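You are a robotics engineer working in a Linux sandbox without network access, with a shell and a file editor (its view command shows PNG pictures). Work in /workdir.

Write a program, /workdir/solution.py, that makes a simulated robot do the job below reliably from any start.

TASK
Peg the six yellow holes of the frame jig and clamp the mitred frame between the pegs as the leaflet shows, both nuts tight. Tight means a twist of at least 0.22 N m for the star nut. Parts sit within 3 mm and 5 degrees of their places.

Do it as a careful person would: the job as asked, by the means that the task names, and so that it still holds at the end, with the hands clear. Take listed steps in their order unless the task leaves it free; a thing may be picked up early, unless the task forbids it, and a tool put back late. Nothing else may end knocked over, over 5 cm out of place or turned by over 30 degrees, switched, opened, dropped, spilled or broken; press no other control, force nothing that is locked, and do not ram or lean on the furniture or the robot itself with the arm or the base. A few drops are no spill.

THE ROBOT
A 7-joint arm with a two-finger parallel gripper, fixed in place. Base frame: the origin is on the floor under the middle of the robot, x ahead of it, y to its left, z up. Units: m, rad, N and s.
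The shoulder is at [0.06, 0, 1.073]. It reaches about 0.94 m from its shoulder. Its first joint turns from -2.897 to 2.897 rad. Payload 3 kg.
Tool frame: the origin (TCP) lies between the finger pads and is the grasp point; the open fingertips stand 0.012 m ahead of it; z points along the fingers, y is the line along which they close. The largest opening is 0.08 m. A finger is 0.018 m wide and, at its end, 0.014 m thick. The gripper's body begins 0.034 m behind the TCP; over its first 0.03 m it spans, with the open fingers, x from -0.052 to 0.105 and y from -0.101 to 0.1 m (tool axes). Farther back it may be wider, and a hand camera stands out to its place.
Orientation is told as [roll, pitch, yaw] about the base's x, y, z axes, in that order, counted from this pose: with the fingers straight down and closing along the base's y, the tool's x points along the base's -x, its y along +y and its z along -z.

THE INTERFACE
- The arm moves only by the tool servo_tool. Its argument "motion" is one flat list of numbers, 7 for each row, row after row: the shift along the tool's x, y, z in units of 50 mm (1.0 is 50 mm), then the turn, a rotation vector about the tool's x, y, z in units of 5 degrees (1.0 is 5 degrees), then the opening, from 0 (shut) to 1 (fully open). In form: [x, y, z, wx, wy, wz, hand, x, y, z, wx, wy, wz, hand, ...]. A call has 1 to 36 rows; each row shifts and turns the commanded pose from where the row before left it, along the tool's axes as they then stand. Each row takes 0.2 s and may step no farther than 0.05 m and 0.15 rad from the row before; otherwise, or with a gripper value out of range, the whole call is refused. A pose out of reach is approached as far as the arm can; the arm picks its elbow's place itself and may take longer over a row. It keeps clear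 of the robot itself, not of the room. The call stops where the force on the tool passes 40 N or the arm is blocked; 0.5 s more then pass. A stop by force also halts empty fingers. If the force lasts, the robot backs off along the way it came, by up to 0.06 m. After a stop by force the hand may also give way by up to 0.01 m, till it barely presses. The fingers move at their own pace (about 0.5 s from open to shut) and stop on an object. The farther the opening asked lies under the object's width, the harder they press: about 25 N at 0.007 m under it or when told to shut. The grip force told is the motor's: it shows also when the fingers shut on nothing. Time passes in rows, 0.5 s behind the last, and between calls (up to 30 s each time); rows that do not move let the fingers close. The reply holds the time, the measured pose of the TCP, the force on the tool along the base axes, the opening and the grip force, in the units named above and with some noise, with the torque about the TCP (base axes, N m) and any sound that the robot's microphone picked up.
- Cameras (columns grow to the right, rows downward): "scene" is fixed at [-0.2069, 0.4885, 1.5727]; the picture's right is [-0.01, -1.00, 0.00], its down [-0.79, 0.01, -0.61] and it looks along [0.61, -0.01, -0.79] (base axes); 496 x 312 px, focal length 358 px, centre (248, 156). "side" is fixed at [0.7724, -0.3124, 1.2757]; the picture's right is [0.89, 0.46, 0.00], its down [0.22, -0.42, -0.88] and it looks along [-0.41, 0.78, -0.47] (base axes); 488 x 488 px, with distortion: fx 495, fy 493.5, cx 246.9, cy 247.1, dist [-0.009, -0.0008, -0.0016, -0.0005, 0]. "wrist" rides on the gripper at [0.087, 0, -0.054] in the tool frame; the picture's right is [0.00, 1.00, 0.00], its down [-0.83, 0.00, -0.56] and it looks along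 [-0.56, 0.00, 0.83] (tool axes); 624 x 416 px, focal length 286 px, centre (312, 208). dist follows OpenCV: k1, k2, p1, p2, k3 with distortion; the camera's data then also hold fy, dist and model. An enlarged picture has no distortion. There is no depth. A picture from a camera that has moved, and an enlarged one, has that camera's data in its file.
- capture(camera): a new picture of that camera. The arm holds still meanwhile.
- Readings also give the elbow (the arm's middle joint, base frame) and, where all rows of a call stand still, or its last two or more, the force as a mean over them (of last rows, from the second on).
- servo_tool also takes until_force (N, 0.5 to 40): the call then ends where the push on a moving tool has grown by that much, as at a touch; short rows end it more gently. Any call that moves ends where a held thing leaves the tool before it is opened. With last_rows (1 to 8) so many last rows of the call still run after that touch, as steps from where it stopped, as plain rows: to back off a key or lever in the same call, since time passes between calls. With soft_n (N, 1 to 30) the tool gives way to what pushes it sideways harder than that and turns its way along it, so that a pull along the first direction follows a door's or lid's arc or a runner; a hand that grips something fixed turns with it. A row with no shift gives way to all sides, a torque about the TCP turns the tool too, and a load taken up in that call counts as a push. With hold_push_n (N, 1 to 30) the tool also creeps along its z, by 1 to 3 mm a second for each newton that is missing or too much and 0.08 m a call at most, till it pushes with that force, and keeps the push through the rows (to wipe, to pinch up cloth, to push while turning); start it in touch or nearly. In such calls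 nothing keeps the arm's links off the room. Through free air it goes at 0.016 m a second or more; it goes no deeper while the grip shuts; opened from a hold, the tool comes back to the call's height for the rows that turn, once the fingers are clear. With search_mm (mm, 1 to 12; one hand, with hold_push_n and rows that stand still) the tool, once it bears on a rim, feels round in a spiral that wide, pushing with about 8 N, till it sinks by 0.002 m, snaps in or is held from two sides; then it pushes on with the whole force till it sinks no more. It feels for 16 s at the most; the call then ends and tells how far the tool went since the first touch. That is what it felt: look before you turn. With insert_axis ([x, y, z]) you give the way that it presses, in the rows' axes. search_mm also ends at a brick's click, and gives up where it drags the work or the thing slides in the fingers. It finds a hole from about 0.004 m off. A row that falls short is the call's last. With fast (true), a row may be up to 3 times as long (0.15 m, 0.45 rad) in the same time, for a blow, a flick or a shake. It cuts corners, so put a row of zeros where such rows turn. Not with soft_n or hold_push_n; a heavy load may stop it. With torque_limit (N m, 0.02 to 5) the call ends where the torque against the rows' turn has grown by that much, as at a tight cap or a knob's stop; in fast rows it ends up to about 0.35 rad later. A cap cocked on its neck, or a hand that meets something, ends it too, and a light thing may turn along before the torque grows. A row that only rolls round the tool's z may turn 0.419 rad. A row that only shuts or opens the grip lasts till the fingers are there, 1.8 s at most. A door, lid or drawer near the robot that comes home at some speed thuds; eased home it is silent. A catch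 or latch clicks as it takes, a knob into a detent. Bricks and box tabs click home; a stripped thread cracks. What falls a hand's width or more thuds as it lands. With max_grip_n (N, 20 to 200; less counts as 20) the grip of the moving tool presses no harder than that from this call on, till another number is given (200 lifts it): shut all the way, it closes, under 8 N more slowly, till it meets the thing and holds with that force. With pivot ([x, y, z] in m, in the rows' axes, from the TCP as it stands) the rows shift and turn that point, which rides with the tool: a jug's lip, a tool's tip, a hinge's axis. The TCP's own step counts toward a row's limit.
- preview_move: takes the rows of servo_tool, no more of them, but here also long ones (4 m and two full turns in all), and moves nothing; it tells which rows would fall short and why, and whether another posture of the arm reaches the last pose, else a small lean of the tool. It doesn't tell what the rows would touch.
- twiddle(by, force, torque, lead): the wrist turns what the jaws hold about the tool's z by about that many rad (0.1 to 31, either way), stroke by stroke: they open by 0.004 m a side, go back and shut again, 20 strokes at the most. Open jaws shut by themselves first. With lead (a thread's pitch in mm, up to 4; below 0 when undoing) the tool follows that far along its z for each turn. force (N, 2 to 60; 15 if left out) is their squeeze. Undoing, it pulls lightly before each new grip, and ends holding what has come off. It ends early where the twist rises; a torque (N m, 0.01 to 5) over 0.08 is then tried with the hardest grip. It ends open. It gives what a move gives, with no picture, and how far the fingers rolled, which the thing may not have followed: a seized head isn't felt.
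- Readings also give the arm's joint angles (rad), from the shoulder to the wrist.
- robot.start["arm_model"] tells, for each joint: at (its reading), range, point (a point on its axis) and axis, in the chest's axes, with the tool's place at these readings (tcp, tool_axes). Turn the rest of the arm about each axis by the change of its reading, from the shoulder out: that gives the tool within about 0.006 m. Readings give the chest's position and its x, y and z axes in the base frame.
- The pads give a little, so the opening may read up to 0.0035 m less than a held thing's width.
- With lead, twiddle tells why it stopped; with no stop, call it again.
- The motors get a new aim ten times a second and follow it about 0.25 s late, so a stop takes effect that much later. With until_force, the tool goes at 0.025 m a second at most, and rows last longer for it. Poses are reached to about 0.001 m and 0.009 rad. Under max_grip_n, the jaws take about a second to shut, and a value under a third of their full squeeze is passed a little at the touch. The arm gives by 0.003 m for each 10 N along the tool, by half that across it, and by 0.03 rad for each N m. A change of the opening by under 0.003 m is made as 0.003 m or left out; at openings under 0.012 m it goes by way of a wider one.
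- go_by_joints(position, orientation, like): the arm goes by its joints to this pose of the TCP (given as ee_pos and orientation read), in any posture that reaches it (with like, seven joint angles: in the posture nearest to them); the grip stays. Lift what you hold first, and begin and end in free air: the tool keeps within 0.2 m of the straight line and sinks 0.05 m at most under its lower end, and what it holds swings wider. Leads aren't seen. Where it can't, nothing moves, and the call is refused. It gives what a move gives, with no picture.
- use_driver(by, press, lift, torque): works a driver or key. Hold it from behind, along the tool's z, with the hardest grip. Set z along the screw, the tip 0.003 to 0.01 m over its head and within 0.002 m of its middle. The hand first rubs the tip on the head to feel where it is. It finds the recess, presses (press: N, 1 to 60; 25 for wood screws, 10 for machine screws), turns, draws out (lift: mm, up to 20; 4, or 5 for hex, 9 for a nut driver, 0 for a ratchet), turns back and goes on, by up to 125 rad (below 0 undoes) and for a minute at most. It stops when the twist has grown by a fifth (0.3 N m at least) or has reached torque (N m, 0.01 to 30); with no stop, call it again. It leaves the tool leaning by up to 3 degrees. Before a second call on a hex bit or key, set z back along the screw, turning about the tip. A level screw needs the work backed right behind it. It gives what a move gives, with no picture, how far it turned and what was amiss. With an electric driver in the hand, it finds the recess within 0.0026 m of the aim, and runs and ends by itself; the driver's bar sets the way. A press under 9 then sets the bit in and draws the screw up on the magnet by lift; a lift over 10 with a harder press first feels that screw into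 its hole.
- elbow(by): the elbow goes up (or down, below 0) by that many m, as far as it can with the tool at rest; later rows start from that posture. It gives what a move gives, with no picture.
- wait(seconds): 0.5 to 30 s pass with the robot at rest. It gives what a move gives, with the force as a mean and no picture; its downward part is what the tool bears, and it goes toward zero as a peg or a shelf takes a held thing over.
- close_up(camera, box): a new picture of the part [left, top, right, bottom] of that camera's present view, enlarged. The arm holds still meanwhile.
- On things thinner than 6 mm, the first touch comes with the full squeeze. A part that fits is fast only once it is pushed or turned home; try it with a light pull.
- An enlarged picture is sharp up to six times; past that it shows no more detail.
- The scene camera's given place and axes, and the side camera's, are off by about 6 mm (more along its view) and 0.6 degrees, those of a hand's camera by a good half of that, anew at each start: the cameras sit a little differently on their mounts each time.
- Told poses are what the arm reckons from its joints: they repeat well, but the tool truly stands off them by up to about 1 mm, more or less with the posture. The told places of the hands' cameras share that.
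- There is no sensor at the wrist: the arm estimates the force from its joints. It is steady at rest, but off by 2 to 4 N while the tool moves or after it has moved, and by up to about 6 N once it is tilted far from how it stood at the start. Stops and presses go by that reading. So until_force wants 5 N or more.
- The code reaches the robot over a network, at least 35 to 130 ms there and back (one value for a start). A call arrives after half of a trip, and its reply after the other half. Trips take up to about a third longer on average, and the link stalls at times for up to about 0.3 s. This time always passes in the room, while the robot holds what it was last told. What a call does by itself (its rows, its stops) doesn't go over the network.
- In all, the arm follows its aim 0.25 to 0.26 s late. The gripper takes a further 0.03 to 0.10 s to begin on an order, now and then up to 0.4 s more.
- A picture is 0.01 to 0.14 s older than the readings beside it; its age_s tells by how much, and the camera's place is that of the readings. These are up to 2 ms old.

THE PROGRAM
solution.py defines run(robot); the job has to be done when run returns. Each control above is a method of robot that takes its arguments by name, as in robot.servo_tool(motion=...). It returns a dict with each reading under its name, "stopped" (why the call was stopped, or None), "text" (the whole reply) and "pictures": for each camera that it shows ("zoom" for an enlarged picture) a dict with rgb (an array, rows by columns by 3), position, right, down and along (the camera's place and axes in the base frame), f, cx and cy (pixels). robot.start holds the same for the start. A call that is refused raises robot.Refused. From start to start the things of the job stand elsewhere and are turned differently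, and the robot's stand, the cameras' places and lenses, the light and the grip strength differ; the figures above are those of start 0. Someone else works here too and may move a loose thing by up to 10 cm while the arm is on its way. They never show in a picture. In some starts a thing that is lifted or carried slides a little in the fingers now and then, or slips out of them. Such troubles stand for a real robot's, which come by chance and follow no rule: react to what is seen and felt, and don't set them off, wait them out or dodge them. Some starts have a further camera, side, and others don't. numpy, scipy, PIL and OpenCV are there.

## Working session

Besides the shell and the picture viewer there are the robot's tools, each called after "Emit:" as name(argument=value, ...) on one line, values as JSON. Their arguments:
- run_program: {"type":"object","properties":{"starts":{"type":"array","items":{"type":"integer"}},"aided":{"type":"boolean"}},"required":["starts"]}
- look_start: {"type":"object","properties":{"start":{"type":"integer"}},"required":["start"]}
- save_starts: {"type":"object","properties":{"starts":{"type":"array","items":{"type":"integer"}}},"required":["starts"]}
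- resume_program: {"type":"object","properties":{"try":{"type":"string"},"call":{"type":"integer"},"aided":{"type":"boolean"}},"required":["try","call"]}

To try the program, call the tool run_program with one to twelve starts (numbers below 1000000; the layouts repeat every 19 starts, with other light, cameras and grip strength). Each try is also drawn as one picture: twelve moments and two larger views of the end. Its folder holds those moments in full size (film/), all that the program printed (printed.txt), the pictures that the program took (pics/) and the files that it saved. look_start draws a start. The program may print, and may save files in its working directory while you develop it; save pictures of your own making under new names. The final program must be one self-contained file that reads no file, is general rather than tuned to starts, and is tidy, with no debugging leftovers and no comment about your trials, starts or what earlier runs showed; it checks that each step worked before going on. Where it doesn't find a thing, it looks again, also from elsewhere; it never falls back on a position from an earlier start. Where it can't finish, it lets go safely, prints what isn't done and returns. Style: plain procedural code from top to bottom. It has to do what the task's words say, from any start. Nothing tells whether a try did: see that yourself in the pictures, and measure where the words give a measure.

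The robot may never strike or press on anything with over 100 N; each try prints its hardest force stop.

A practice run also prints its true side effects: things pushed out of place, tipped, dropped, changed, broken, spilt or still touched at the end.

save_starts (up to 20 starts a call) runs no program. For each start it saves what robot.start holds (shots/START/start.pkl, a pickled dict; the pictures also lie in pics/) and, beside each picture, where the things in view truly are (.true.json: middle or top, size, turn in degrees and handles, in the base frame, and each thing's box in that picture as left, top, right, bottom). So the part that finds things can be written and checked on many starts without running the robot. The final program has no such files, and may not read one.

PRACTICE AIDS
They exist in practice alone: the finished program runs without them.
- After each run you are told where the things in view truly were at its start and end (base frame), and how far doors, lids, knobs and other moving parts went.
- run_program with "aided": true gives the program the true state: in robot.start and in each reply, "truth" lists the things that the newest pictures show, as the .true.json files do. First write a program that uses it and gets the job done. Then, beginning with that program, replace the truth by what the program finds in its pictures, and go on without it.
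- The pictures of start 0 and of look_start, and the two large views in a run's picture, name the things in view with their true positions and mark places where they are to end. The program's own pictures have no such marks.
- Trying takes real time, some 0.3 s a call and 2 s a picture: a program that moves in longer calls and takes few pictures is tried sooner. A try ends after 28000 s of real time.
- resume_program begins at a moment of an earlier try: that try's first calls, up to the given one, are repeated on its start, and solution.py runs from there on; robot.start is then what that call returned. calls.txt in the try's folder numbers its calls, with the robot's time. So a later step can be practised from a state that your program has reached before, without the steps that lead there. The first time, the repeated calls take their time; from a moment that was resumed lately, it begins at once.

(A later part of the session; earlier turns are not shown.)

```bash
cd /workdir && cat src/j_act.py
```

```text
# ---------------------------------------------------------------- handling a part

def feel_down(*goals):
    """Move slowly through the poses, the last bit slower still, and stop at a touch. Tells whether there was none."""
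    before, last = [arm["aim"], *goals][-2:]
    way = np.linalg.norm((last - before)[:3])
    creep = [last + (before - last) * left / way for left in (0.006, 0.004, 0.002) if left < way]
    arrived = move(*goals[:-1], *creep, last, step=0.005, until_force=TOUCH, pressing=True)
    check_hold()
    return arrived


def downward():
    return (tool_frame(arm["pose"])[:3, :3].T @ [0, 0, -1]).tolist()


def press_down(rows, **options):
    """Bear straight down for a while, so that a part that has caught or is aslant in the fingers settles."""
    move(rest=rows, insert_axis=downward(), pressing=True, **options)
    arm["aim"] = arm["pose"].copy()
    check_hold()


def came_down(pose, slack):
    """Tells whether the tool has come to within this slack of a pose's height, if need be by pressing."""
    if arm["pose"][2] > pose[2] + slack:
        press_down(8, hold_push_n=PRESS)
    return arm["pose"][2] < pose[2] + slack


def rise():
    go(raised(arm["aim"], HOVER), step=0.025)


def approach(part, offset, opening):
    """Come over a loose part and look at it closely. Gives the pose of the tool at this offset from it."""
    travel(raised(tool_pose(part["frame"] @ offset), HOVER), opening)
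    if not confirm(part, [capture()], 0.004):
        if not confirm(part, views_round(part["frame"][:3, 3], 0.25, 3), 0.004):
            give_up_on(part)
            raise Trouble(f"the {part['kind']} is not where it was")
        travel(raised(tool_pose(part["frame"] @ offset), HOVER), opening)
    pose = tool_pose(part["frame"] @ offset, arm["aim"][5])
    go(raised(pose, HOVER - 0.01))
    return pose


def pick(part, grip, opening, play=0.004):
    """Take a part up. The fingers may close by this play farther than its width."""
    kind, width = part["kind"], grip_width(part["kind"], grip)
    pose = approach(part, grip, opening)
    if not feel_down(pose):
        world["knocks"].append(pose)
        rise()
        raise Trouble(f"the fingers came down on something at the {kind}")
    if part["astray"]:
        move(hand=0, rest=5, soft_n=TOUCH, pressing=True)
        arm["aim"] = arm["pose"].copy()
    set_fingers(0)
    if not max(width - play, EMPTY_GRIP) < arm["opening"] < width + 0.004:
        world["knocks"].append(pose)
        give_up_on(part)
        set_fingers(opening)
        rise()
        raise Trouble(f"the fingers did not close on the {kind}")
    off = inverse(part["frame"] @ grip) @ tool_frame(arm["pose"])
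    part.update(grip=grip @ nudge([off[0, 3], 0, off[2, 3], 0, off[0, 2], 0]), home=part["frame"], frame=None, seat=None)
    arm["held"] = part
    rise()


def let_go(part, matrix, seat=None):
    part.update(frame=matrix, seat=seat, astray=False)
    arm["held"] = None
    set_fingers(max(arm["opening"], grip_width(part["kind"], part["grip"]) + RELEASE_PLAY))
    rise()


def carrying_pose(part, matrix, step=(0, 0, 0, 0, 0, 0)):
    """The pose that brings the held part to a frame, or to this step from it."""
    return tool_pose(matrix @ nudge(step) @ part["grip"], arm["aim"][5])


def put_down(part, matrix):
    travel(raised(tool_pose(matrix @ part["grip"]), HOVER))
    look_at_hold(part)
    pose = carrying_pose(part, matrix)
    go(raised(pose, HOVER - 0.01))
    feel_down(raised(pose, -0.001))
    if not came_down(pose, 0.007):
        world["knocks"].append(pose)
        rise()
        raise Trouble(f"something is in the way where the {part['kind']} was to be put down")
    let_go(part, matrix)


def spot_for(part, grip, rotation, maps, near):
    """A place on the bench where a part that is held and turned so can be put down and then be handled well, or None."""
    kind, best = part["kind"], (6, None)
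    spots = (matrix for matrix in resting_spots(kind, resting_frame(kind, rotation), maps, near)
             if pose_cost(matrix @ grip, grip_width(kind, grip) + RELEASE_PLAY, maps) < 1.2)
    for matrix in itertools.islice(spots, 800 if kind in ROUND else 80):
        settled = dict(kind=kind, frame=frame(matrix[:3, 3]) if kind in ROUND and matrix[2, 2] > 0.8 else matrix)
        best = min(best, (best_grip(settled, maps, True)[0], matrix), key=lambda option: option[0])
        if best[0] < 1.3:
            break
    return best[1]


def drag(part, tools):
    """Press the fingertips on a part and slide it by moving them through these frames."""
    pose = approach(part, inverse(part["frame"]) @ tools[0], DRAG_OPENING)
    forget(part)
    slid = feel_down(raised(pose, 0.003))
    if slid:
        press_down(8, hold_push_n=PRESS)
        way = [arm["aim"] + np.r_[(tool - tools[0])[:3, 3], 0, 0, 0] for tool in tools[1:]]
        slid = arm["pose"][2] > pose[2] - 0.004 and move(*way, step=0.003, hold_push_n=PRESS, insert_axis=downward(), pressing=True)
    if not slid:
        world["knocks"].append(pose)
    arm["aim"] = arm["pose"].copy()
    rise()
    look_again(arm["pose"])


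def roll_over(part, grip, opening):
    """Lay a long part flat. The hand can roll that far only beyond the bench's edge. Tells whether there was room."""
    frames = rolling_frames(part, grip, height_maps(part))
    if frames is None:
        return False
    pick(part, grip, opening)
    travel(raised(tool_pose(frames[0] @ part["grip"]), HOVER))
    poses = [carrying_pose(part, matrix) for matrix in frames[:-1]]
    go(*[raised(pose, 0.018) for pose in poses], step=0.02)
    feel_down(raised(poses[-1], -0.001))
    set_fingers(grip_width(part["kind"], grip) + 0.02)
    part.update(frame=frames[-1], astray=False)
    arm["held"] = None
    back = tool_pose(tool_frame(arm["aim"]) @ frame([0, 0, -0.035]), arm["aim"][5])
    go(back, back, raised(back, 0.13), raised(poses[0], 0.13), step=0.025)
    look_again(part["frame"][:3, 3])
    return True


def set_aside(part, grip, opening, rotation):
    """Take a part up and put it down, turned so, where it can be handled well. Tells whether there was such a place."""
    spot, may_turn = spot_for(part, grip, rotation, height_maps(part), part["frame"][:3, 3]), tumbled(part)
    if spot is not None:
        pick(part, grip, opening, 0.04 if may_turn else 0.004)
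        put_down(part, spot)
        if may_turn:
            forget(part)
            look_again(spot[:3, 3])
    return spot is not None


def stand_up(part, grip, opening):
    """Turn a fallen round part towards upright, as far as the hand can swing over the bench. Tells whether there was room."""
    tilt = math.acos(np.clip(part["frame"][2, 2], -1, 1))
    pitch = max(LOWEST_PITCH, tool_pose(part["frame"] @ grip)[4] - tilt)
    return set_aside(part, grip, opening, (tool_frame([0, 0, 0, 0, pitch, 0]) @ inverse(grip))[:3, :3])


def bring_out(part):
    """Move a part that cannot be handled well to where it can. Tells whether there was a way."""
    maps = height_maps(part)
    cost, grip, opening = best_grip(part, maps, False)
    slides = part["kind"] not in ROUND and part["frame"][2, 3] < world["jig"][2, 3] - PLATE_HEIGHT + 0.014
    tools = best_drag(part, maps) if cost > 3 and slides else None
    if tools:
        drag(part, tools)
        return True
    return grip is not None and set_aside(part, grip, opening, lie_of(part))


# ---------------------------------------------------------------- seating a part

def lower_long_tube(part, target):
    """Come down a little inside the two pegs, then push the tube against them. Tells whether it came down."""
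    inside = carrying_pose(part, target, [0, 0.001, 0, 0, 0, 0])
    go(raised(inside, HOVER - 0.01))
    feel_down(inside)
    if not came_down(inside, 0.0055):
        return False
    beside = at_height(carrying_pose(part, target, [0, -0.0012, 0, 0, 0, 0]), arm["aim"][2] + 0.0005)
    move(beside, step=0.0008, until_force=TOUCH, pressing=True)
    return True


def lower_short_tube(part, target):
    """Dip each end in turn and push its mitre home, then let the other end follow. Tells whether the tube came down."""
    def dipped(end, along, height, tilt=0.14):
        return carrying_pose(part, target, [along * end, -0.0004, height, 0, tilt * end, 0])

    near = math.copysign(1, part["grip"][0, 3])
    ends = [end for end in (-near, near) if spare_reach(dipped(end, 0, 0.04)) > 0.004] or [near]
    go(dipped(ends[0], -0.005, 0.043))
    for end in ends:
        if end != ends[0]:
            go(dipped(-end, 0, 0.02), dipped(-end, 0, 0.032), dipped(end, -0.005, 0.032), step=0.01)
        feel_down(dipped(end, -0.005, 0.02))
        if arm["pose"][2] > dipped(end, 0, 0.024)[2]:
            return False
        move(dipped(end, 0.0023, 0.02), step=0.0012, rest=1, pressing=True)
    bottom = dipped(end, 0.0003, -0.0005, 0)
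    feel_down(dipped(end, 0.0015, 0.013, 0.01), dipped(end, 0.0005, 0.012, 0), bottom)
    return came_down(bottom, 0.006)


def lower_onto(part, target):
    """Bring a peg down into its hole, or a bridge or a nut over its stud, feeling for it if need be."""
    pose = raised(carrying_pose(part, target), THREAD_RUN * (part["kind"] == "nut"))
    go(at_height(pose, carrying_pose(part, target)[2] + HOVER - 0.015))
    feel_down(raised(pose, -0.001))
    if arm["pose"][2] > pose[2] + 0.003:
        press_down(3, hold_push_n=TOUCH, search_mm=4)
    return came_down(pose, 0.004)


def twiddle(**options):
    """Turn a nut till the wrist has a reason to stop. Gives that reason and how far the fingers rolled."""
    rolled = 0
    for _ in range(6):
        reply = note(arm["robot"].twiddle(**options))
        rolled += abs(reply["fingers rolled"])
        if reply["stopped"] and "force" not in reply["stopped"]:
            break
    arm.update(aim=arm["pose"].copy(), hand=arm["opening"])
    return reply["stopped"] or "", rolled


def tighten(part):
    """Run the held nut down its stud till the wrist feels it tight. One that jams early or never grips is taken off again."""
    reason, rolled = twiddle(by=31, lead=THREAD_PITCH_MM, torque=NUT_TWIST)
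    part["tight"] = "torque" in reason and rolled > LEAST_ROLL
    if not part["tight"]:
        twiddle(by=-31, lead=-THREAD_PITCH_MM, torque=2 * NUT_TWIST)
        if arm["opening"] < SHAPES["nut"]["length"] + 0.002:
            arm["hand"] = 0
            rise()
            raise Trouble("the nut did not take the thread")


def put_in(part):
    """Carry the held part to its seat, put it in, and look that it is there."""
    kind, maps = part["kind"], height_maps()
    lower = {"long tube": lower_long_tube, "short tube": lower_short_tube}.get(kind, lower_onto)
    _, number, place = best_seat(kind, part["grip"], maps)
    for _ in range(3):
        if pose_cost(world["jig"] @ place @ part["grip"], SHAPES[kind]["width"] + RELEASE_PLAY, maps) == math.inf:
            break
        travel(raised(tool_pose(world["jig"] @ place @ part["grip"]), HOVER))
        before = part["grip"]
        target = look_at_hold(part) @ place
        if displacement(kind, inverse(before), inverse(part["grip"])) < 0.004:
            if lower(part, target):
                if kind == "nut":
                    tighten(part)
                let_go(part, target, number)
                if kind != "nut":
                    check_seat(part, views_round(target[:3, 3], 0.2, 1) if kind == "long tube" else [capture()])
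                return
            rise()
            if kind.endswith("tube"):
                break
    part["refusals"] = part.get("refusals", 0) + 1
    if kind == "short tube" and part["refusals"] % 2 == 0:
        loosen(*seated("long tube"))
    raise Trouble(f"the {kind} would not go into its place")


def seen_in_seat(part, views):
    """The frame of a part in or by its seat as the views show its upper half, or None.

    A tube whose mitres are both joined shows no ends and cannot slide.
    """
    def upper(_, points):
        return points[:, 2] > part["frame"][2, 3]

    kind, solids, best = part["kind"], higher(known_solids(part)[2:], part["frame"]), (FAINT, None)
    tube, slides = "tube" in kind, kind == "long tube" and len(seated("short tube")) < 2
    spread = [1e-6 if tube and not slides else 0.005, 0.005, 0.0002, 1e-6, 1e-6, 1e-6 if kind == "peg" else 0.3]
    ends = ((0, 0), (0.004, 0.004), (0, 0.005), (0.005, 0), (0.004, 0.009), (0.009, 0.004)) if tube else ((0, 0),)
    for (left, right), along in itertools.product(ends if views else (), (0, -0.005, 0.005, -0.01, 0.01) if slides else (0,)):
        guess = part["frame"] @ level_frame(along, (left + right) / 2, 0, (right - left) / SHAPES[kind]["length"])
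        matrix, support, _ = fit_part(views, kind, guess, guess, spread, (6, 3, 2), solids, in_sight=upper)
        if slides:
            support = (support + fit_part(views, kind, matrix, matrix, [1e-6] * 6, (2,), solids, 0, upper)[1]) / 2
        best = max(best, (support - 10 * displacement(kind, guess, part["frame"]), matrix), key=lambda fit: fit[0])
        if best[0] > SURE:
            break
    return best[1]


def sits_right(part, views):
    """Tells whether the views show the part in its seat."""
    matrix = seen_in_seat(part, views)
    if matrix is None:
        return False
    off = inverse(jig_in(views[0], []) @ seat_frames(part["kind"])[part["seat"]]) @ matrix
    askew = 0 if part["kind"] in ROUND else abs(off[1, 3]) + abs(off[1, 0]) * SHAPES[part["kind"]]["length"] / 2
    return np.linalg.norm(off[:2, 3]) < 0.0026 and askew < 0.0036


def loosen(*parts):
    """Count seated parts of one kind as astray, and with them the parts that lie on them or between their mitres."""
    kinds = {"long tube": ("short tube", "bridge"), "short tube": ("bridge",)}.get(parts[0]["kind"], ())
    for part in itertools.chain(parts, *map(seated, kinds)):
        part.update(seat=None, astray=True)


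def check_seat(part, views):
    """Where the views do not show a part in its seat, look from more sides; if it is not there, it counts as loose again."""
    if sits_right(part, views):
        return
    views = views_round(part["frame"][:3, 3], 0.22, 3)
    matrix = seen_in_seat(part, views)
    half_hidden = matrix is None and "tube" in part["kind"] and seated("bridge")
    if not (half_hidden or sits_right(part, views)):
        loosen(part)
        part["frame"] = matrix
        if matrix is None:
            forget(part)
        raise Trouble(f"the {part['kind']} is not in its place")


def free_bridges():
    return [bridge for bridge in seated("bridge") if all(nut["seat"] != bridge["seat"] for nut in seated("nut"))]


def check_frame():
    """Look that the tubes and bridges are still in their seats, as far as no nut clamps them yet."""
    free = free_bridges() + ([] if seated("nut") else seated("short tube") + seated("long tube"))
    views = views_round(world["jig"][:3, 3], 0.25, 3) if free else []
    for part in free:
        check_seat(part, views)


# ---------------------------------------------------------------- the job

def fit_next(kind):
    """Seat the handiest loose part of this kind, or set it upright, or bring an awkward one out."""
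    loose = [part for part in world["parts"] if part["kind"] == kind and part["seat"] is None]
    loose = [part for part in loose if part["astray"] or tumbled(part)] or loose
    if not loose:
        raise Trouble(f"a {kind} is missing")
    (cost, *plan), part = min(((best_grip(part, height_maps(part), True), part) for part in loose), key=lambda entry: entry[0][0])
    if cost > 4 and any(map(bring_out, loose)):
        return
    if cost == math.inf:
        in_frame = (np.abs(apply(inverse(world["jig"]), part["frame"][:3, 3])) < [0.07, 0.045, 0.04]).all()
        if in_frame and free_bridges():
            loosen(*free_bridges())
        else:
            give_up_on(part)
        raise Trouble(f"there is no way to grip a {kind}")
    if seats_at_once(part):
        pick(part, *plan)
        put_in(part)
    elif not (stand_up if kind in ROUND else roll_over)(part, *plan):
        raise Trouble(f"there is no room to set a {kind} upright")


def empty_hand():
    part = arm["held"]
    if part:
        spot = spot_for(part, part["grip"], lie_of(dict(part, frame=part["home"])), height_maps(), arm["pose"])
        put_down(part, part["home"] if spot is None else spot)


def next_step():
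    """Take a part that has gone astray off the work, or check the work, or go on with the first kind that is not done."""
    kind = next(filter(free_seats, SHAPES))
    strays = [part for part in world["parts"] if part["astray"] and not (part["kind"] == kind and kind in ROUND)]
    if strays:
        strays.sort(key=lambda part: -part["frame"][2, 3] - 0.004 * (part["kind"] == "short tube"))
        if not any(map(bring_out, strays)):
            give_up_on(strays[0])
            raise Trouble(f"there is no way to take up a {strays[0]['kind']} that has gone astray")
    elif world["checked"] != kind:
        check_frame()
        world["checked"] = kind
    else:
        fit_next(kind)


def recover():
    """After a trouble: get clear, put down what is held, and see how things lie now."""
    place = arm["pose"].copy()
    if place[2] < world["jig"][2, 3] + 0.07:
        move(raised(arm["aim"], HOVER), step=0.025)
    empty_hand()
    look_again(place)
    world["checked"] = None


def assemble():
    """Take step after step till all parts are seated, or till too many steps have brought no headway."""
    fewest, idle, in_vain, troubled = math.inf, 0, 0, False
    while idle <= PATIENCE and in_vain < SEARCHES and any(map(free_seats, SHAPES)):
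        try:
            if troubled:
                recover()
            troubled, in_vain = False, in_vain + 1 if troubled and missing(next(filter(free_seats, SHAPES))) else 0
            next_step()
        except (Trouble, arm["robot"].Refused) as trouble:
            print(f"Trying again: {trouble}.")
            troubled = True
        left = sum(len(free_seats(kind)) for kind in SHAPES)
        fewest, idle = min(fewest, left), 0 if left < fewest else idle + 1


def shortcomings():
    """What is not as the job asks, by a last look from three sides and by what the wrist felt at the nuts."""
    views, faults = views_round(world["jig"][:3, 3], 0.25, 3), []
    for kind in SHAPES:
        count = sum(sits_right(part, views) for part in seated(kind))
        if count < SHAPES[kind]["count"]:
            faults.append(f"{count} of {SHAPES[kind]['count']} {kind}s are seen in place")
    return faults + ["a nut is not tight" for nut in seated("nut") if not nut["tight"]]


def run(robot):
    meet_robot(robot)
    try:
        survey()
        assemble()
        empty_hand()
        faults = shortcomings()
    except (Trouble, robot.Refused) as trouble:
        faults = [str(trouble)]
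    if arm["held"]:
        home = tool_pose(arm["held"]["home"] @ arm["held"]["grip"])
        move(at_height(arm["aim"], home[2] + 0.12), raised(home, 0.12))
        move(at_height(arm["aim"], home[2] - 0.002), step=0.005, until_force=TOUCH)
        set_fingers(arm["opening"] + RELEASE_PLAY)
    move(at_height(arm["aim"], max(arm["aim"][2], robot.start["ee_pos"][2] - 0.08)))
    print(f"Not done: {'; '.join(faults)}." if faults else "The frame is clamped in the jig and both nuts are tight.")
```

```bash
cd /workdir && cat dev/hook.py | head -150; ls runs/057_start74; grep -h "^END\|END" runs/057_start74/log.txt | cut -c1-900
```

```text
# ================= development hook (not part of the final program)
import pickle, time, sys, copy, traceback, os
DEV = dict(n=0, pic=0, t0=time.time())
DEV.update(%OPTIONS%)
np.set_printoptions(suppress=True, linewidth=250)
def _log(*a):
    with open('log.txt', 'a') as f: print(f"[{DEV['n']} t{arm.get('reply', {}).get('t', 0):.0f}]", *a, file=f)
def _dump(name, obj):
    with open(name, 'ab') as f: pickle.dump(obj, f)
def _v6(m): return '(' + ' '.join(f'{x + 0:g}' for x in np.r_[m[:3, 3] * 1000, np.degrees(Rotation.from_matrix(m[:3, :3]).as_rotvec())].round(1)) + ')'
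class _Robot:
    def __init__(s, robot): s.robot, s.start, s.Refused = robot, robot.start, robot.Refused
    def __getattr__(s, name):
        def call(**kw):
            r = getattr(s.robot, name)(**kw); DEV['n'] += 1
            if r.get('truth') is not None and name == 'capture': DEV['truth'] = r['truth']
            if name != 'capture':
                extra = {k: v for k, v in r.items() if k not in ('t', 'ee_pos', 'orientation', 'contact_force', 'ft_torque', 'opening', 'grip_force', 'joint angles', 'elbow', 'chest position', 'chest axes', 'text', 'pictures', 'truth', 'mean force') and not k.startswith(('joints allow', 'stopped in', 'stops so far')) and v is not None}
                odd = [l for l in r['text'].split('\n') if l.split(':')[0] not in r and not l.startswith('stopped')]
                _log('   ', name[:5], len(kw.get('motion', [])) // 7, {k: v for k, v in kw.items() if k not in ('motion', 'insert_axis')} or '', r['ee_pos'], r['orientation'], 'F', r['contact_force'], 'T', r['ft_torque'], 'o', r['opening'], 'J', np.round(r['joint angles'], 2).tolist(), extra or '', odd or '')
            return r
        return call
def _state():
    return dict(arm={k: v for k, v in arm.items() if k not in ('robot', 'reply')}, world={k: v for k, v in world.items() if 'survey' not in k})
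_capture = capture
def capture(camera='wrist'):
    v = _capture(camera); DEV['pic'] += 1
    s = _state(); s['world'] = {k: x for k, x in s['world'].items() if k not in ('bench', 'clutter', 'leaflets')}
    _dump('views.pkl', dict(n=DEV['n'], tag=[f.name for f in traceback.extract_stack()[-6:-1]], view=dict(v, rgb=cv2.imencode('.png', v['rgb'])[1]), truth=DEV.get('truth'), **s))
    return v
def _wrap(name, before=None, after=None):
    f = globals()[name]
    def g(*a, **k):
        c = before(*a, **k) if before else None
        t = time.process_time(); r = f(*a, **k)
        if after: after(r, c, time.process_time() - t, *a, **k)
        return r
    globals()[name] = g
def _rel(m): return _v6(inverse(world['jig']) @ m)
def _g(G): return _v6(G @ frame([0, 0, 0], FINGERS_DOWN))
def _snap(kind):
    _dump('states.pkl', dict(n=DEV['n'], **_state())); _log('NEXT', kind, f"real {time.time() - DEV['t0']:.0f}")
    if DEV.get('do'): exec(DEV.pop('do'), globals())
    if kind == DEV.get('stop'): raise SystemExit
    if DEV.get('each'): exec(DEV['each'], dict(globals(), G=globals(), kind=kind))
_wrap('next_step', lambda: _snap(next(filter(free_seats, SHAPES))))
_wrap('fallen_sighting', None, lambda r, c, t, v, k, p, n: _log('FALLEN', k, len(v), round(r[0], 2), _rel(r[1]), round(r[1][2, 2], 2), _true(k, r[1]), f'{t:.0f}s'))
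_wrap('judge_fallen', None, lambda r, c, t, *a: DEV.update(merit=round(r[0], 2)))
_wrap('twiddle', None, lambda r, c, t, **k: _log('TWIDDLE', r, arm['opening']))
_wrap('shortcomings', None, lambda r, c, t: _log('FAULTS', r))
_wrap('pick', lambda p, g, o, *a: _log('PICK', p['kind'], _rel(p['frame']), 'grip', _g(g), o))
_wrap('put_down', lambda p, m: _log('PUT', p['kind'], _rel(m)))
_wrap('drag', lambda p, t: _log('STROKE', p['kind'], _rel(p['frame']), _rel(t[0]), _rel(t[-1])))
_wrap('look_again', lambda p: _log('LOOK AGAIN'))
_wrap('review', None, lambda r, c, t, *a: _log('REVIEW missing', [k for k in SHAPES if missing(k)], f'{t:.1f}s'))
_wrap('find_parts', lambda *a: list(world['parts']), lambda r, c, t, *a: len(c) and [_log('FOUND', p['kind'], _rel(p['frame']), round(p['frame'][2, 2], 2), _true(p['kind'], p['frame'])) for p in world['parts'] if not any(p is q for q in c)])
_wrap('judge', None, lambda r, c, t, *a: DEV.update(merit=round(r[0], 2)))
_wrap('survey', None, lambda r, c, t: _log('SURVEY', _v6(world['jig']), 'mount', _v6(arm['mount']), 'missing', [k for k in SHAPES if missing(k)], f'{t:.1f}s'))
_wrap('survey', None, lambda r, c, t: _dump('first.pkl', [{k: x for k, x in v.items() if k not in ('tints', 'edges', 'grey', 'plain grey', 'orange')} for v in world['first_survey']]))
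_wrap('fit_part', None, lambda r, c, t, *a, **k: DEV.setdefault('fits', []).append(round(r[1], 2)))
_wrap('likeness', None, lambda r, c, t, *a: DEV.update(like=np.round(r, 2)))
_wrap('confirm', lambda p, v, *a: p['frame'], lambda r, c, t, p, v, *a: (len(v) == 1 or a) and _log('CONFIRM', p['kind'], len(v), r, _v6(inverse(c) @ p['frame']), DEV['merit'], DEV['like']))
_NAME = {'peg': 'locating peg', 'long tube': 'long mitred tube', 'short tube': 'short mitred tube', 'bridge': 'clamp bridge', 'nut': 'star nut'}
def _true(kind, m, axes=np.eye(4)):
    ts = [t for t in DEV.get('truth') or [] if t['name'] == _NAME[kind]]
    if not ts: return ''
    t = min(ts, key=lambda t: np.linalg.norm(t['centre'] - m[:3, 3]))
    return f"true {(axes[:3, :3].T @ (t['centre'] - m[:3, 3]) * 1000).round(1)} tilt {t['tilt']}"
def _hold0(p): DEV['fits'] = []; return p['grip']
_wrap('look_at_hold', _hold0, lambda r, c, t, p: _log('HOLD', p['kind'], _v6(c @ inverse(p['grip'])), 'fits', len(DEV['fits']), DEV['fits'][0], max(DEV['fits']), 'jig', _rel(r), 'part', _v6(inverse(r) @ tool_frame(arm['pose']) @ inverse(p['grip'])), _true(p['kind'], tool_frame(arm['pose']) @ inverse(p['grip']), tool_frame(arm['pose']) @ inverse(p['grip']))))
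_wrap('fit_resting', None, lambda r, c, t, *a, **k: DEV.update(rest=r))
_wrap('seen_in_seat', None, lambda r, c, t, *a: DEV.update(seen=r))
_wrap('sits_right', None, lambda r, c, t, p, v: _log('CHECK', p['kind'], p['seat'], r, DEV.get('seen') is not None and _v6(inverse(p['frame']) @ DEV['seen']), DEV['fits'][-2:], _true(p['kind'], p['frame'])))
_init = Trouble.__init__
def _trouble(s, *a): _init(s, *a); _log('TROUBLE', *a)
Trouble.__init__ = _trouble
PATIENCE = DEV.get('patience', PATIENCE)
_run = run
_meet = lambda r, f=meet_robot: (f(type('R', (), dict(start=pickle.load(open('/workdir/shots/0/start.pkl', 'rb')))), ))
def run(robot):
    robot = _Robot(robot)
    if DEV.get('resume'):
        folder, n = DEV['resume']
        with open(f'/workdir/runs/{folder}/states.pkl', 'rb') as f:
            while (s := pickle.load(f))['n'] != n: pass
        def resumed(robot):
            _meet(robot); arm.update(s['arm'], robot=robot); world.update(s['world']); world['first_survey'] = pickle.load(open(f'/workdir/runs/{folder}/first.pkl', 'rb')); [p.setdefault('astray', False) for p in world['parts']]; note(robot.start); DEV['n'] = n
        globals().update(meet_robot=resumed, survey=lambda: None)
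    try: _run(robot)
    except SystemExit: pass
    except Exception: _log(traceback.format_exc()); print(traceback.format_exc()[-600:])
    _dump('states.pkl', dict(n=DEV['n'], **_state())); _log('END', f"real {time.time() - DEV['t0']:.0f}", 'MB', __import__('resource').getrusage(0).ru_maxrss // 1024)
_wrap('rolling_frames', None, lambda r, c, t, *a: _log('ROLL', r and (_rel(r[0]), _rel(r[-2])), f'{t:.1f}s'))
_wrap('views_round', lambda p, d, n: n == 5 and _log('PLACE', (apply(inverse(world['jig']), p) * 1000).round()))
_wrap('spot_for', None, lambda r, c, t, *a: _log('SPOT', r is not None and _rel(r), f'{t:.1f}s'))
calls.txt
film
film.png
first.pkl
log.txt
pics
printed.txt
solution.py
states.pkl
views.pkl
[619 t1406] END real 1548 MB 302
```

```bash
cd /workdir && awk 'length>130{print FILENAME": "FNR": "length}' src/*.py; cat dev/lint.py; ls dev
```

```text
src/h_plan.py: 52: 131
src/h_plan.py: 130: 135
src/h_plan.py: 244: 139
src/h_plan.py: 284: 132
src/h_stray.py: 28: 136
src/i_look.py: 175: 135
src/j_act.py: 120: 132
import ast,re,glob,builtins,sys
s=''.join(open(f).read() for f in sorted(glob.glob('/workdir/src/[a-y]_*.py')))
T=ast.parse(s)
for d in('arm','world'):
    used=set(re.findall(d+r'\["(\w+)"\]',s));made=set()
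    for n in ast.walk(T):
        if isinstance(n,ast.Call) and isinstance(n.func,ast.Attribute) and n.func.attr=='update' and getattr(n.func.value,'id','')==d: made|={k.arg for k in n.keywords}
        if isinstance(n,ast.Subscript) and isinstance(n.ctx,ast.Store) and getattr(n.value,'id','')==d: made.add(n.slice.value)
    if used-made: print('UNKNOWN KEYS',d,used-made)
    if made-used-set(re.findall(r'"(\w+)"',s)): print('unused keys',d,made-used-set(re.findall(r'"(\w+)"',s)))
top={n.name for n in T.body if isinstance(n,(ast.FunctionDef,ast.ClassDef))}|{x.id for n in T.body if isinstance(n,ast.Assign) for t in n.targets for x in ast.walk(t) if isinstance(x,ast.Name)}|{(a.asname or a.name) for n in T.body if isinstance(n,(ast.Import,ast.ImportFrom)) for a in n.names}
loads={x.id for x in ast.walk(T) if isinstance(x,ast.Name) and isinstance(x.ctx,ast.Load)}
if top-loads-{'run'}: print('unused',top-loads-{'run'})
for f in T.body:
    if isinstance(f,ast.FunctionDef):
        st={x.id for x in ast.walk(f) if isinstance(x,ast.Name) and isinstance(x.ctx,ast.Store)}|{x.arg for x in ast.walk(f) if isinstance(x,ast.arg)}|{x.name for x in ast.walk(f) if isinstance(x,(ast.FunctionDef,ast.ExceptHandler))}
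        ld={x.id for x in ast.walk(f) if isinstance(x,ast.Name) and isinstance(x.ctx,ast.Load)}
        if ld-st-top-set(dir(builtins)): print('UNDEFINED',f.name,ld-st-top-set(dir(builtins)))
        if st-ld-{'_',f.name,None}: print('unused local',f.name,st-ld-{'_',f.name,None})
        if (st-{f.name})&top: print('shadows',f.name,(st-{f.name})&top)
a1.py
a2.py
a3.py
a4.py
a5.py
a6.py
base.py
casts.pkl
do_drag.py
do_drops.py
do_over.py
do_probe.py
do_roll.py
do_slips.py
drops.py
e1.py
e2.py
e3.py
e4.py
e5.py
e6.py
ed.py
fin.py
hook.py
lib.py
lint.py
m1.py
m2.py
m3.py
t1.py
t10.py
t11.py
t2.py
t3.py
t4.py
t5.py
t6.py
t7.py
t8.py
t9.py
u1.py
u2.py
u3.py
u4.py
u5.py
u6.py
u7.py
v1.py
v2.py
v3.py
v4.py
v5.py
v6.py
w1.py
w2.py
w3.py
w4.py
w5.py
w6.py
w7.py
w8.py
w9.py
x1.py
x2.py
x3.py
x4.py
y1.py
y2.py
y3.py
y4.py
y5.py
y6.py
z1.py
z2.py
z3.py
z4.py
z5.py
z6.py
z7.py
```

```bash
cd /workdir && cat dev/fin.py; cat dev/lib.py | head -40; cat runs/057_start74/printed.txt | cut -c1-1500; ls runs/057_start74/film; grep -h "CHECK" runs/057_start74/log.txt | tail -14 | cut -c1-200
```

```text
from lib import *
import os
def final(run):
    RR=records(run);r=RR[-1];enter(r);T=r['truth']
    if not T: return print(run,'no truth')
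    P=np.array([t['centre'] for t in T if 'peg' in t['name']]);J=world['jig']
    if len(P)<6: return print(run,'pegs',len(P))
    J=level_frame(*P.mean(0)[:2],0.78,round(heading(J)/(math.pi/4))*math.pi/4);out=[]
    for t in T:
        k=KIND.get(t['name'])
        if k and k!='peg':
            p=apply(inverse(J),t['centre']);s=min(seat_frames(k),key=lambda s:np.linalg.norm(s[:3,3]-p));e=(p-s[:3,3])*1000
            a=wrap(np.radians(t['yaw']+90*(k=='bridge'))-heading(J)-heading(s),math.pi)
            out.append((k,s[0,3]+s[1,3],f"{k[0].upper()}({e[0]:.1f},{e[1]:.1f}"+(f",z{e[2]:.0f}" if abs(e[2])>0.6 else '')+(f",{np.degrees(a):.0f}°" if k!='nut' and abs(a)>0.005 else '')+")",np.linalg.norm(e)))
    print(run[-11:],f"max {max(o[3] for o in out):.1f}",' '.join(o[2] for o in sorted(out) if o[0]!='nut' or o[3]>1))
for d in sorted(sum([glob.glob(f'/workdir/runs/{a}*') for a in sys.argv[1:]],[])): final(os.path.basename(d))
import sys,pickle,time,glob,json;sys.path.insert(0,'/workdir')
for f in sorted(glob.glob('/workdir/src/[a-y]_*.py')): exec(compile(open(f).read(),f,'exec'))
from tr import truth
np.set_printoptions(suppress=True,linewidth=200)
def load_survey(i):
    p=sorted(glob.glob(f'/workdir/runs/*_start{i}/survey.pkl'))[-1]
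    d=pickle.load(open(p,'rb'));arm.clear();world.clear();arm.update(d['arm']);return d
def true_jig(i):
    T=truth(i%19);P=np.array([t['centre'] for t in T if 'peg' in t['name']]);yaw=[t['yaw'] for t in T if 'peg' in t['name']][0]
    K=level_frame(*P.mean(0)[:2],0,np.radians(yaw));return K@frame([0.195,0.02,0.78])
def save(name,img): cv2.imwrite(name,np.ascontiguousarray(img[...,::-1]))
def tile(ims,cols):
    h=max(i.shape[0] for i in ims);w=max(i.shape[1] for i in ims);rows=-(-len(ims)//cols)
    out=np.zeros((rows*h,cols*w,3),np.uint8)
    for k,i in enumerate(ims): out[k//cols*h:k//cols*h+i.shape[0],k%cols*w:k%cols*w+i.shape[1]]=i
    return out
KIND={'locating peg':'peg','long mitred tube':'long tube','short mitred tube':'short tube','clamp bridge':'bridge','star nut':'nut'}
def true_parts(T):
    return [(KIND[t['name']],level_frame(*t['centre'],np.radians(t['yaw']+(90 if t['name'] in('clamp bridge','star nut') else 0)))) for t in T if t['name'] in KIND]
def overlay(view,items,zoom=3,crop=None,gamma=0.7):
    im=cv2.resize((255*(view['rgb']/255)**gamma).astype(np.uint8),None,fx=zoom,fy=zoom,interpolation=cv2.INTER_CUBIC)
    for kind,m in items:
        e=jig_edges() if kind=='jig' else edges_of(kind)(view,m)
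        for u,v in (project(view,apply(m,e[:,:3]))+0.5)*zoom-0.5:
            if abs(u)<1e4 and abs(v)<1e4: cv2.circle(im,(int(round(u)),int(round(v))),1 if zoom>3 else 0,(0,255,0),-1)
    if crop:
        x,y,h=crop;x=int(np.clip(x,h,624-h));y=int(np.clip(y,h,416-h));im=im[(y-h)*zoom:(y+h)*zoom,(x-h)*zoom:(x+h)*zoom]
    return im
def setup(i):
    d=load_survey(i);J,M=calibrate(d['views'],d['jig']);arm['mount']=M
    for v in d['views']: v['camera']=v['told']@M
    world.update(jig=J,parts=[],knocks=[]);learn_wood(d['views']);return d['views']
PERIOD={'peg':1e-6,'nut':math.pi/3,'bridge':math.pi}
def compare(kind,m,TP):
    t=min((x for k,x in TP if k==kind),key=lambda x:np.linalg.norm(x[:3,3]-m[:3,3]))
    return np.r_[(m[:3,3]-t[:3,3])*1000,np.degrees(wrap(heading(m)-heading(t),PERIOD.get(kind,2*math.pi)))]
def describe(g):
    if g is None or g[1] is None: return 'NONE'
    c,G,o=g;p=Rotation.from_matrix(G[:3,:3]@FINGERS_DOWN).as_euler('xyz');return f'c{c:.1f} s{G[0,3]*1000:.0f} p{p[1]:.2f} o{o*1000:.0f}'
def map_image():
Trying again: the peg slipped out of the fingers.
Trying again: the peg is not where it was.
Trying again: the peg is not where it was.
Trying again: the peg is not where it was.
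Trying again: the long tube slipped out of the fingers.
Trying again: the short tube slipped out of the fingers.
The frame is clamped in the jig and both nuts are tight.
00_0s.png
01_40s.png
02_75s.png
03_133s.png
04_201s.png
05_294s.png
06_413s.png
07_595s.png
08_771s.png
09_952s.png
10_1174s.png
11_1406s.png
[618 t1405] CHECK peg 3 True (0.4 -0.4 0.1 0 0 0) [np.float64(0.89), np.float64(0.88)] 
[618 t1405] CHECK peg 1 True (0.5 0.1 0 0 0 0) [np.float64(0.88), np.float64(0.92)] 
[618 t1405] CHECK peg 0 True (0.1 -0.4 0 0 0 0) [np.float64(0.92), np.float64(0.95)] 
[618 t1405] CHECK peg 2 True (0.7 -0.4 0.1 0 0 0) [np.float64(0.95), np.float64(0.92)] 
[618 t1405] CHECK peg 5 True (0.8 -0.1 0.1 0 0 0) [np.float64(0.92), np.float64(0.93)] 
[618 t1405] CHECK peg 4 True (0 0 0.1 0 0 0) [np.float64(0.93), np.float64(0.89)] 
[618 t1405] CHECK long tube 1 True (0 -0.2 -0.2 0 0 0.7) [np.float64(0.89), np.float64(0.97)] 
[618 t1405] CHECK long tube 0 True (0 -0.1 0 0 0 0.2) [np.float64(0.34), np.float64(0.31)] 
[618 t1405] CHECK short tube 0 True (0 -1.5 -0.1 0 0 0.8) [np.float64(0.38), np.float64(0.3)] 
[618 t1405] CHECK short tube 1 True (0 0.4 -0.2 0 0 -0.1) [np.float64(0.3), np.float64(0.92)] 
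[618 t1405] CHECK bridge 0 True (-0.3 -0.1 0 0 0 -0.1) [np.float64(0.92), np.float64(1.0)] 
[618 t1405] CHECK bridge 1 True (-0.1 -0.6 0.1 0 0 -0.1) [np.float64(1.0), np.float64(1.0)] 
[618 t1405] CHECK nut 0 True (0.4 0 0.3 0 0 13.5) [np.float64(1.0), np.float64(0.84)] 
[618 t1405] CHECK nut 1 True (0.5 0.2 0.1 0 0 13.7) [np.float64(0.84), np.float64(0.74)] 
```

```bash
cd /workdir/dev && ls ../runs | cut -c1-3 | uniq -c | tr '\n' ' '; timeout 500 python fin.py 02 03 04 05 2>&1 | grep -v "no truth\|pegs" | cut -c1-200 | head -60
```

```text
      1 002       1 003       1 004       1 005       1 006       1 007       1 008      10 009       1 010       4 011       1 012       1 013       1 014       1 015       1 016       1 017       1 018       1 019      10 020       5 021       1 022       1 023      12 024      12 025       6 026       1 027       6 028       1 029       6 030      12 031       1 032       1 033       6 034       6 035      12 036       1 045       1 046       1 047       1 048      12 049      12 050       1 051       1 052       1 053       8 054       8 055       6 056      11 057 020_start10 max 1.1 B(-0.2,-0.1) B(-0.3,0.6) L(0.8,-0.4) L(-0.6,0.2) S(-0.7,-0.8) S(0.2,-0.1)
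020_start11 max 1.4 B(-0.3,-0.9) B(0.3,0.5) L(-0.0,-0.6) L(0.0,0.1) S(-0.8,1.2) S(0.8,1.2)
020_start12 max 320.5 B(195.2,-44.1,z-60,82°) B(36.8,-188.3,z-60,71°) L(-155.1,103.3,z-40,-7°) L(-314.9,43.9,z-40,-58°) N(127.3,111.5,z-76) N(198.8,45.7,z-76) S(-222.3,-113.4,z-40,1°) S(-271.8,-121.9,
020_start13 max 50.0 B(-0.4,-0.4) B(0.2,-0.4) L(0.6,-0.7) L(-0.1,0.7) N(-0.5,0.4,z50) S(-0.9,1.8) S(-0.0,-0.4)
020_start14 max 236.9 B(138.0,140.0,z-60,-72°) B(188.0,-91.0,z-60,80°) L(-1.0,-0.0) L(0.0,-0.0) N(152.0,-32.0,z-76) N(200.0,58.0,z-76) S(-211.0,-100.0,z-40,-88°) S(-30.0,-142.0,z-40,54°)
020_start5 max 266.7 B(176.6,145.4,z-60,-7°) B(77.6,-160.0,z-60,-85°) L(8.7,0.9,-2°) L(-2.6,0.1,1°) N(150.4,4.7,z-76) N(253.7,31.6,z-76) S(-171.7,-134.6,z-40,4°) S(121.2,-97.8,z-40,45°)
020_start6 max 1.2 B(0.2,0.5) B(0.1,1.2) L(-0.2,0.1) L(-0.2,0.8) S(-1.0,0.5) S(0.5,-0.9)
020_start7 max 271.8 B(173.8,-81.1,z-60,57°) B(44.4,-163.8,z-60,37°) L(0.2,-0.8) L(-0.5,0.6) N(161.8,107.7,z-76) N(239.5,103.5,z-76) S(10.1,-170.9,z-40,84°) S(99.3,175.6,z14,-45°)
020_start8 max 1.4 B(-0.2,0.4) B(-0.3,-0.4) L(0.1,-0.7) L(-0.6,0.7) S(-1.4,0.4) S(0.2,0.4)
020_start9 max 1.0 B(0.0,0.0) B(-1.0,0.0) L(0.0,-1.0) L(-1.0,0.0) S(-1.0,0.0) S(0.0,0.0)
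021_start15 max 518.1 B(316.1,-140.2,z-60,-90°) B(491.5,152.5,z-60,88°) L(-148.0,14.9,z-40,-81°) L(-49.0,0.8,z-40,-87°) N(328.9,-38.4,z-76) N(378.4,50.7,z-76) S(28.7,230.3,z-40,-68°) S(69.1,-108.4,z-4
021_start16 max 425.2 B(186.7,-139.5,z-60,-72°) B(369.9,-107.7,z-60,-51°) L(-144.5,77.9,z-40,-88°) L(-48.3,36.9,z-40,-87°) N(374.8,45.7,z-76) N(387.6,157.4,z-76) S(-48.4,-37.7,z-40,-19°) S(19.5,-104.2
021_start17 max 415.7 B(358.6,-74.0,z-60,61°) B(60.2,-133.4,z-60,-37°) L(-75.9,23.2,z-40,-77°) L(326.4,125.7,z-40,-43°) N(357.9,5.9,z-76) N(397.5,95.0,z-76) S(-43.4,-122.1,z-40,1°) S(70.5,211.0,z-40,7
021_start18 max 469.1 B(134.0,-113.0,z-60,69°) B(407.0,-48.0,z-60,35°) L(-104.0,54.0,z-40,79°) L(-46.0,53.0,z-40,-89°) N(369.0,67.0,z-76) N(455.0,85.0,z-76) S(11.0,-181.0,z-40,-84°) S(3.0,-61.0,z-40,1
021_start21 max 443.6 B(202.9,183.5,z-60,80°) B(294.8,151.0,z-60,3°) L(-109.2,-11.3,z-40,75°) L(-50.6,10.6,z-40,-89°) N(332.3,-19.4,z-76) N(436.2,-27.2,z-76) S(-28.0,-99.3,z-40,62°) S(117.8,-158.7,z-4
022_start15 max 518.1 B(316.1,-140.2,z-60,-90°) B(491.5,152.5,z-60,88°) L(-148.0,14.9,z-40,-81°) L(-49.0,0.8,z-40,-87°) N(328.9,-38.4,z-76) N(378.4,50.7,z-76) S(28.7,230.3,z-40,-68°) S(69.1,-108.4,z-4
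023_start15 max 200.8 B(-0.4,-1.3) B(0.9,-0.6) L(-0.8,-0.2) L(-0.8,0.4) N(133.8,-58.6,z-76) N(183.3,30.5,z-76) S(-0.9,-0.6) S(-0.0,0.1)
024_start12 max 1.3 B(0.2,0.5) B(0.1,-0.2) L(-0.2,-1.3) L(-0.2,0.8) S(-1.0,0.5) S(-0.2,-0.2)
024_start14 max 2.2 B(0.0,0.0) B(-0.0,0.0) L(-1.0,-1.0) L(-2.0,1.0) S(-1.0,0.0) S(0.0,1.0)
024_start16 max 2.1 B(0.3,-0.4) B(0.2,0.4) L(1.3,-0.7) L(2.0,0.7) S(-0.2,0.4) S(0.7,-0.4)
024_start17 max 1.2 B(-0.9,-0.8) B(-0.3,-0.8) L(0.8,-0.4) L(0.1,0.9) S(-0.7,-0.8) S(0.9,0.6)
024_start18 max 1.4 B(0.0,0.0) B(0.0,0.0) L(-0.0,-1.0) L(-1.0,-0.0) S(-1.0,-1.0) S(-1.0,0.0)
024_start19 max 1.2 B(0.5,-0.4) B(1.1,-0.4) L(0.1,-0.7) L(0.8,0.7) S(-0.7,-0.4) S(0.2,-1.1)
024_start20 max 1.8 B(-0.8,-0.9) B(0.5,-0.2) L(-0.5,-0.6) L(1.6,0.8) S(-1.3,-0.2) S(1.7,-0.2,-2°)
024_start21 max 1.1 B(-0.4,0.1) B(0.2,0.1) L(0.6,-0.2,1°) L(0.6,0.4) S(-0.9,-0.6) S(0.7,0.8)
024_start22 max 1.0 B(0.5,-0.8) B(-1.0,-0.1) L(0.8,-0.4) L(0.1,-0.5,-1°) S(0.0,-0.1) S(0.2,-0.1)
024_start23 max 2.1 B(-0.9,-0.4) B(-0.3,-0.4) L(0.1,-0.7) L(-2.0,0.7) S(-0.7,-0.4,1°) S(0.2,1.8)
024_start5 max 0.8 B(0.6,0.0) B(-0.2,0.0) L(0.2,-0.3,1°) L(-0.5,-0.4) S(-0.5,0.0) S(0.3,0.7)
024_start7 max 1.4 B(-0.2,0.4) B(-0.3,-0.4) L(0.8,0.0) L(-0.6,0.7) S(-0.7,-0.4) S(0.9,1.1)
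025_start0 max 325.9 B(109.6,-25.6,z-20,-44°) B(310.4,-79.3,z-60,24°) L(-101.5,156.5,z-40,-2°) L(-88.0,49.7,z-40,84°) N(206.4,103.8,z-76) N(291.3,106.7,z-76) S(-117.1,15.4,z-40,1°) S(-194.2,-40.4,z-40
025_start1 max 203.6 B(31.0,192.1,z-60,55°) B(59.9,-165.7,z-60,75°) L(0.2,0.1) L(0.2,0.8) N(20.4,3.3,z-30) N(123.6,-70.9,z-76) S(-114.4,-83.7,z-16,58°) S(34.8,-53.3,z20,58°)
025_start10 max 310.7 B(112.3,115.7,z-60,85°) B(135.6,-44.8,z-60,-18°) L(-261.4,118.2,z-40,-86°) L(-296.7,88.5,z-26,34°) N(144.1,55.6,z-76) N(207.7,4.7,z-76) S(-0.5,-42.0,-25°) S(-254.4,-127.5,z-40,-1
025_start11 max 249.0 B(37.0,-141.1,z-60,-83°) B(67.4,42.1,z-20,14°) L(-0.8,-1.4) L(-0.1,-0.0) N(-22.4,237.9,z-70) N(-38.7,3.9,z-36) S(-0.9,-0.4) S(-0.8,-0.4)
025_start12 max 300.6 B(195.2,-44.1,z-60,82°) B(36.8,-188.3,z-60,71°) L(-0.2,0.1) L(-102.1,118.2,z-40,-5°) N(127.3,111.5,z-76) N(198.8,45.7,z-76) S(-222.3,-113.4,z-40,1°) S(-271.8,-121.9,z-40,-2°)
025_start13 max 202.2 B(124.6,68.9,z-60,12°) B(92.8,-169.4,z-60,79°) L(-0.8,0.7) L(0.6,-0.0) N(136.7,-22.3,z-73) N(164.9,52.7,z-76) S(-0.2,1.1) S(0.7,0.4)
025_start2 max 1089.4 B(100.0,130.8,z-60,3°) B(8.1,163.3,z-60,80°) L(-44.5,18.1,24°) L(-200.1,-52.0,z-16,-53°) N(-297.3,-657.6,z-816) N(241.4,-47.4,z-76) S(62.9,-54.4,z14,5°) S(-9.8,-28.3,15°)
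025_start3 max 234.9 B(0.4,0.7) B(41.3,182.4,z-60,-90°) L(0.7,-0.3) L(-0.7,0.3) N(151.6,2.8,z-76) N(158.7,155.6,z-76) S(-0.8,0.7) S(0.8,-0.7)
025_start4 max 290.0 B(180.0,-116.6,z-60,1°) B(271.2,-83.3,z-60,59°) L(-244.5,-25.0,z-40,-77°) L(17.8,128.4,z-40) N(124.9,136.6,z-76) N(221.7,56.7,z-76) S(62.3,-163.2,z-40,54°) S(-13.2,-31.0,19°)
025_start6 max 302.8 B(270.2,122.8,z-60,-78°) B(48.9,-153.7,z-60,-56°) L(-285.2,4.3,z-40,88°) L(-86.5,9.3,-32°) N(39.8,-75.9,z-36) N(246.1,2.6,z-76) S(-61.1,-75.2,z-4,83°) S(29.4,-161.5,z-40,-84°)
025_start8 max 332.8 B(201.1,-84.9,z-60,50°) B(299.4,-132.2,z-60,-15°) L(-108.2,-6.7,z-40,87°) L(-276.5,4.6,z-40,77°) N(302.9,70.7,z-76) N(74.6,7.8,z-36) S(-151.4,-147.1,z-40,6°) S(-208.0,-111.7,z-40)
025_start9 max 181.3 B(153.0,-42.0,z-60,-66°) B(55.0,-162.0,z-60,70°) L(-166.0,9.0,z-40,-90°) L(-54.0,-35.0,44°) N(116.0,95.0,z-76) N(80.0,38.0,z-36) S(-78.0,-53.0,z-27,17°) S(11.0,-139.0,z-40,65°)
026_start1 max 241.7 B(31.0,192.1,z-60,55°) B(59.9,-165.7,z-60,75°) L(-0.5,-0.6) L(0.2,0.8) N(123.6,-70.9,z-76) N(201.4,110.1,z-76) S(2.3,-174.9,z-40,-90°) S(121.2,52.8,z-40,46°)
026_start12 max 217.6 B(195.1,-44.0,z-60,82°) B(36.7,-188.2,z-60,71°) L(-0.4,-1.2) L(0.4,0.2) N(127.2,111.6,z-76) N(198.6,45.8,z-76) S(-198.4,-1.5,z-40) S(121.3,-126.0,z-40,-89°)
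026_start15 max 330.2 B(121.1,-160.4,z-60,-90°) B(296.5,132.3,z-60,88°) L(-0.1,-0.9) L(-277.3,21.7,z-40,-90°) N(133.8,-58.6,z-76) N(183.3,30.5,z-76) S(0.5,-176.0,z-40,-90°) S(173.9,-74.8,z-40,-45°)
026_start23 max 231.1 B(117.8,-111.4,z-60,1°) B(209.0,-78.1,z-60,59°) L(-1.3,-0.7) L(-0.6,0.7) N(159.5,61.9,z-76) N(62.6,141.8,z-76) S(-0.7,1.1) S(-51.4,-174.3,z-40,-90°)
026_start4 max 231.1 B(117.8,-111.4,z-60,1°) B(209.0,-78.1,z-60,59°) L(1.5,-0.7) L(0.1,1.4) N(159.5,61.9,z-76) N(62.6,141.8,z-76) S(-0.7,-0.4) S(-54.3,-174.3,z-40,-90°)
026_start9 max 215.6 B(183.0,-49.0,z-60,-78°) B(55.0,-162.0,z-60,70°) L(-11.0,8.0,1°) L(-154.0,122.0,z-40) N(116.0,95.0,z-76) N(191.0,65.0,z-76) S(-199.0,-1.0,z-40) S(150.0,-124.0,z-40,-90°)
Traceback (most recent call last):
  File "/workdir/dev/fin.py", line 16, in <module>
    for d in sorted(sum([glob.glob(f'/workdir/runs/{a}*') for a in sys.argv[1:]],[])): final(os.path.basename(d))
                                                                                       ~~~~~^^^^^^^^^^^^^^^^^^^^^
  File "/workdir/dev/fin.py", line 4, in final
    RR=records(run);r=RR[-1];enter(r);T=r['truth']
  File "/workdir/dev/lib.py", line 44, in records
    with open((glob.glob(f'/workdir/runs/{run}/{name}.pkl')+glob.glob(f'/workdir/runs/{run}*/{name}.pkl'))[0],'rb') as f:
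              ~~~~~~~~~~~~~~~~~~~~~~~~~~~~~~~~~~~~~~~~~~~~~~~~~~~~~~~~~~~~~~~~~~~~~~~~~~~~~~~~~~~~~~~~~~~~^^^
IndexError: list index out of range
```

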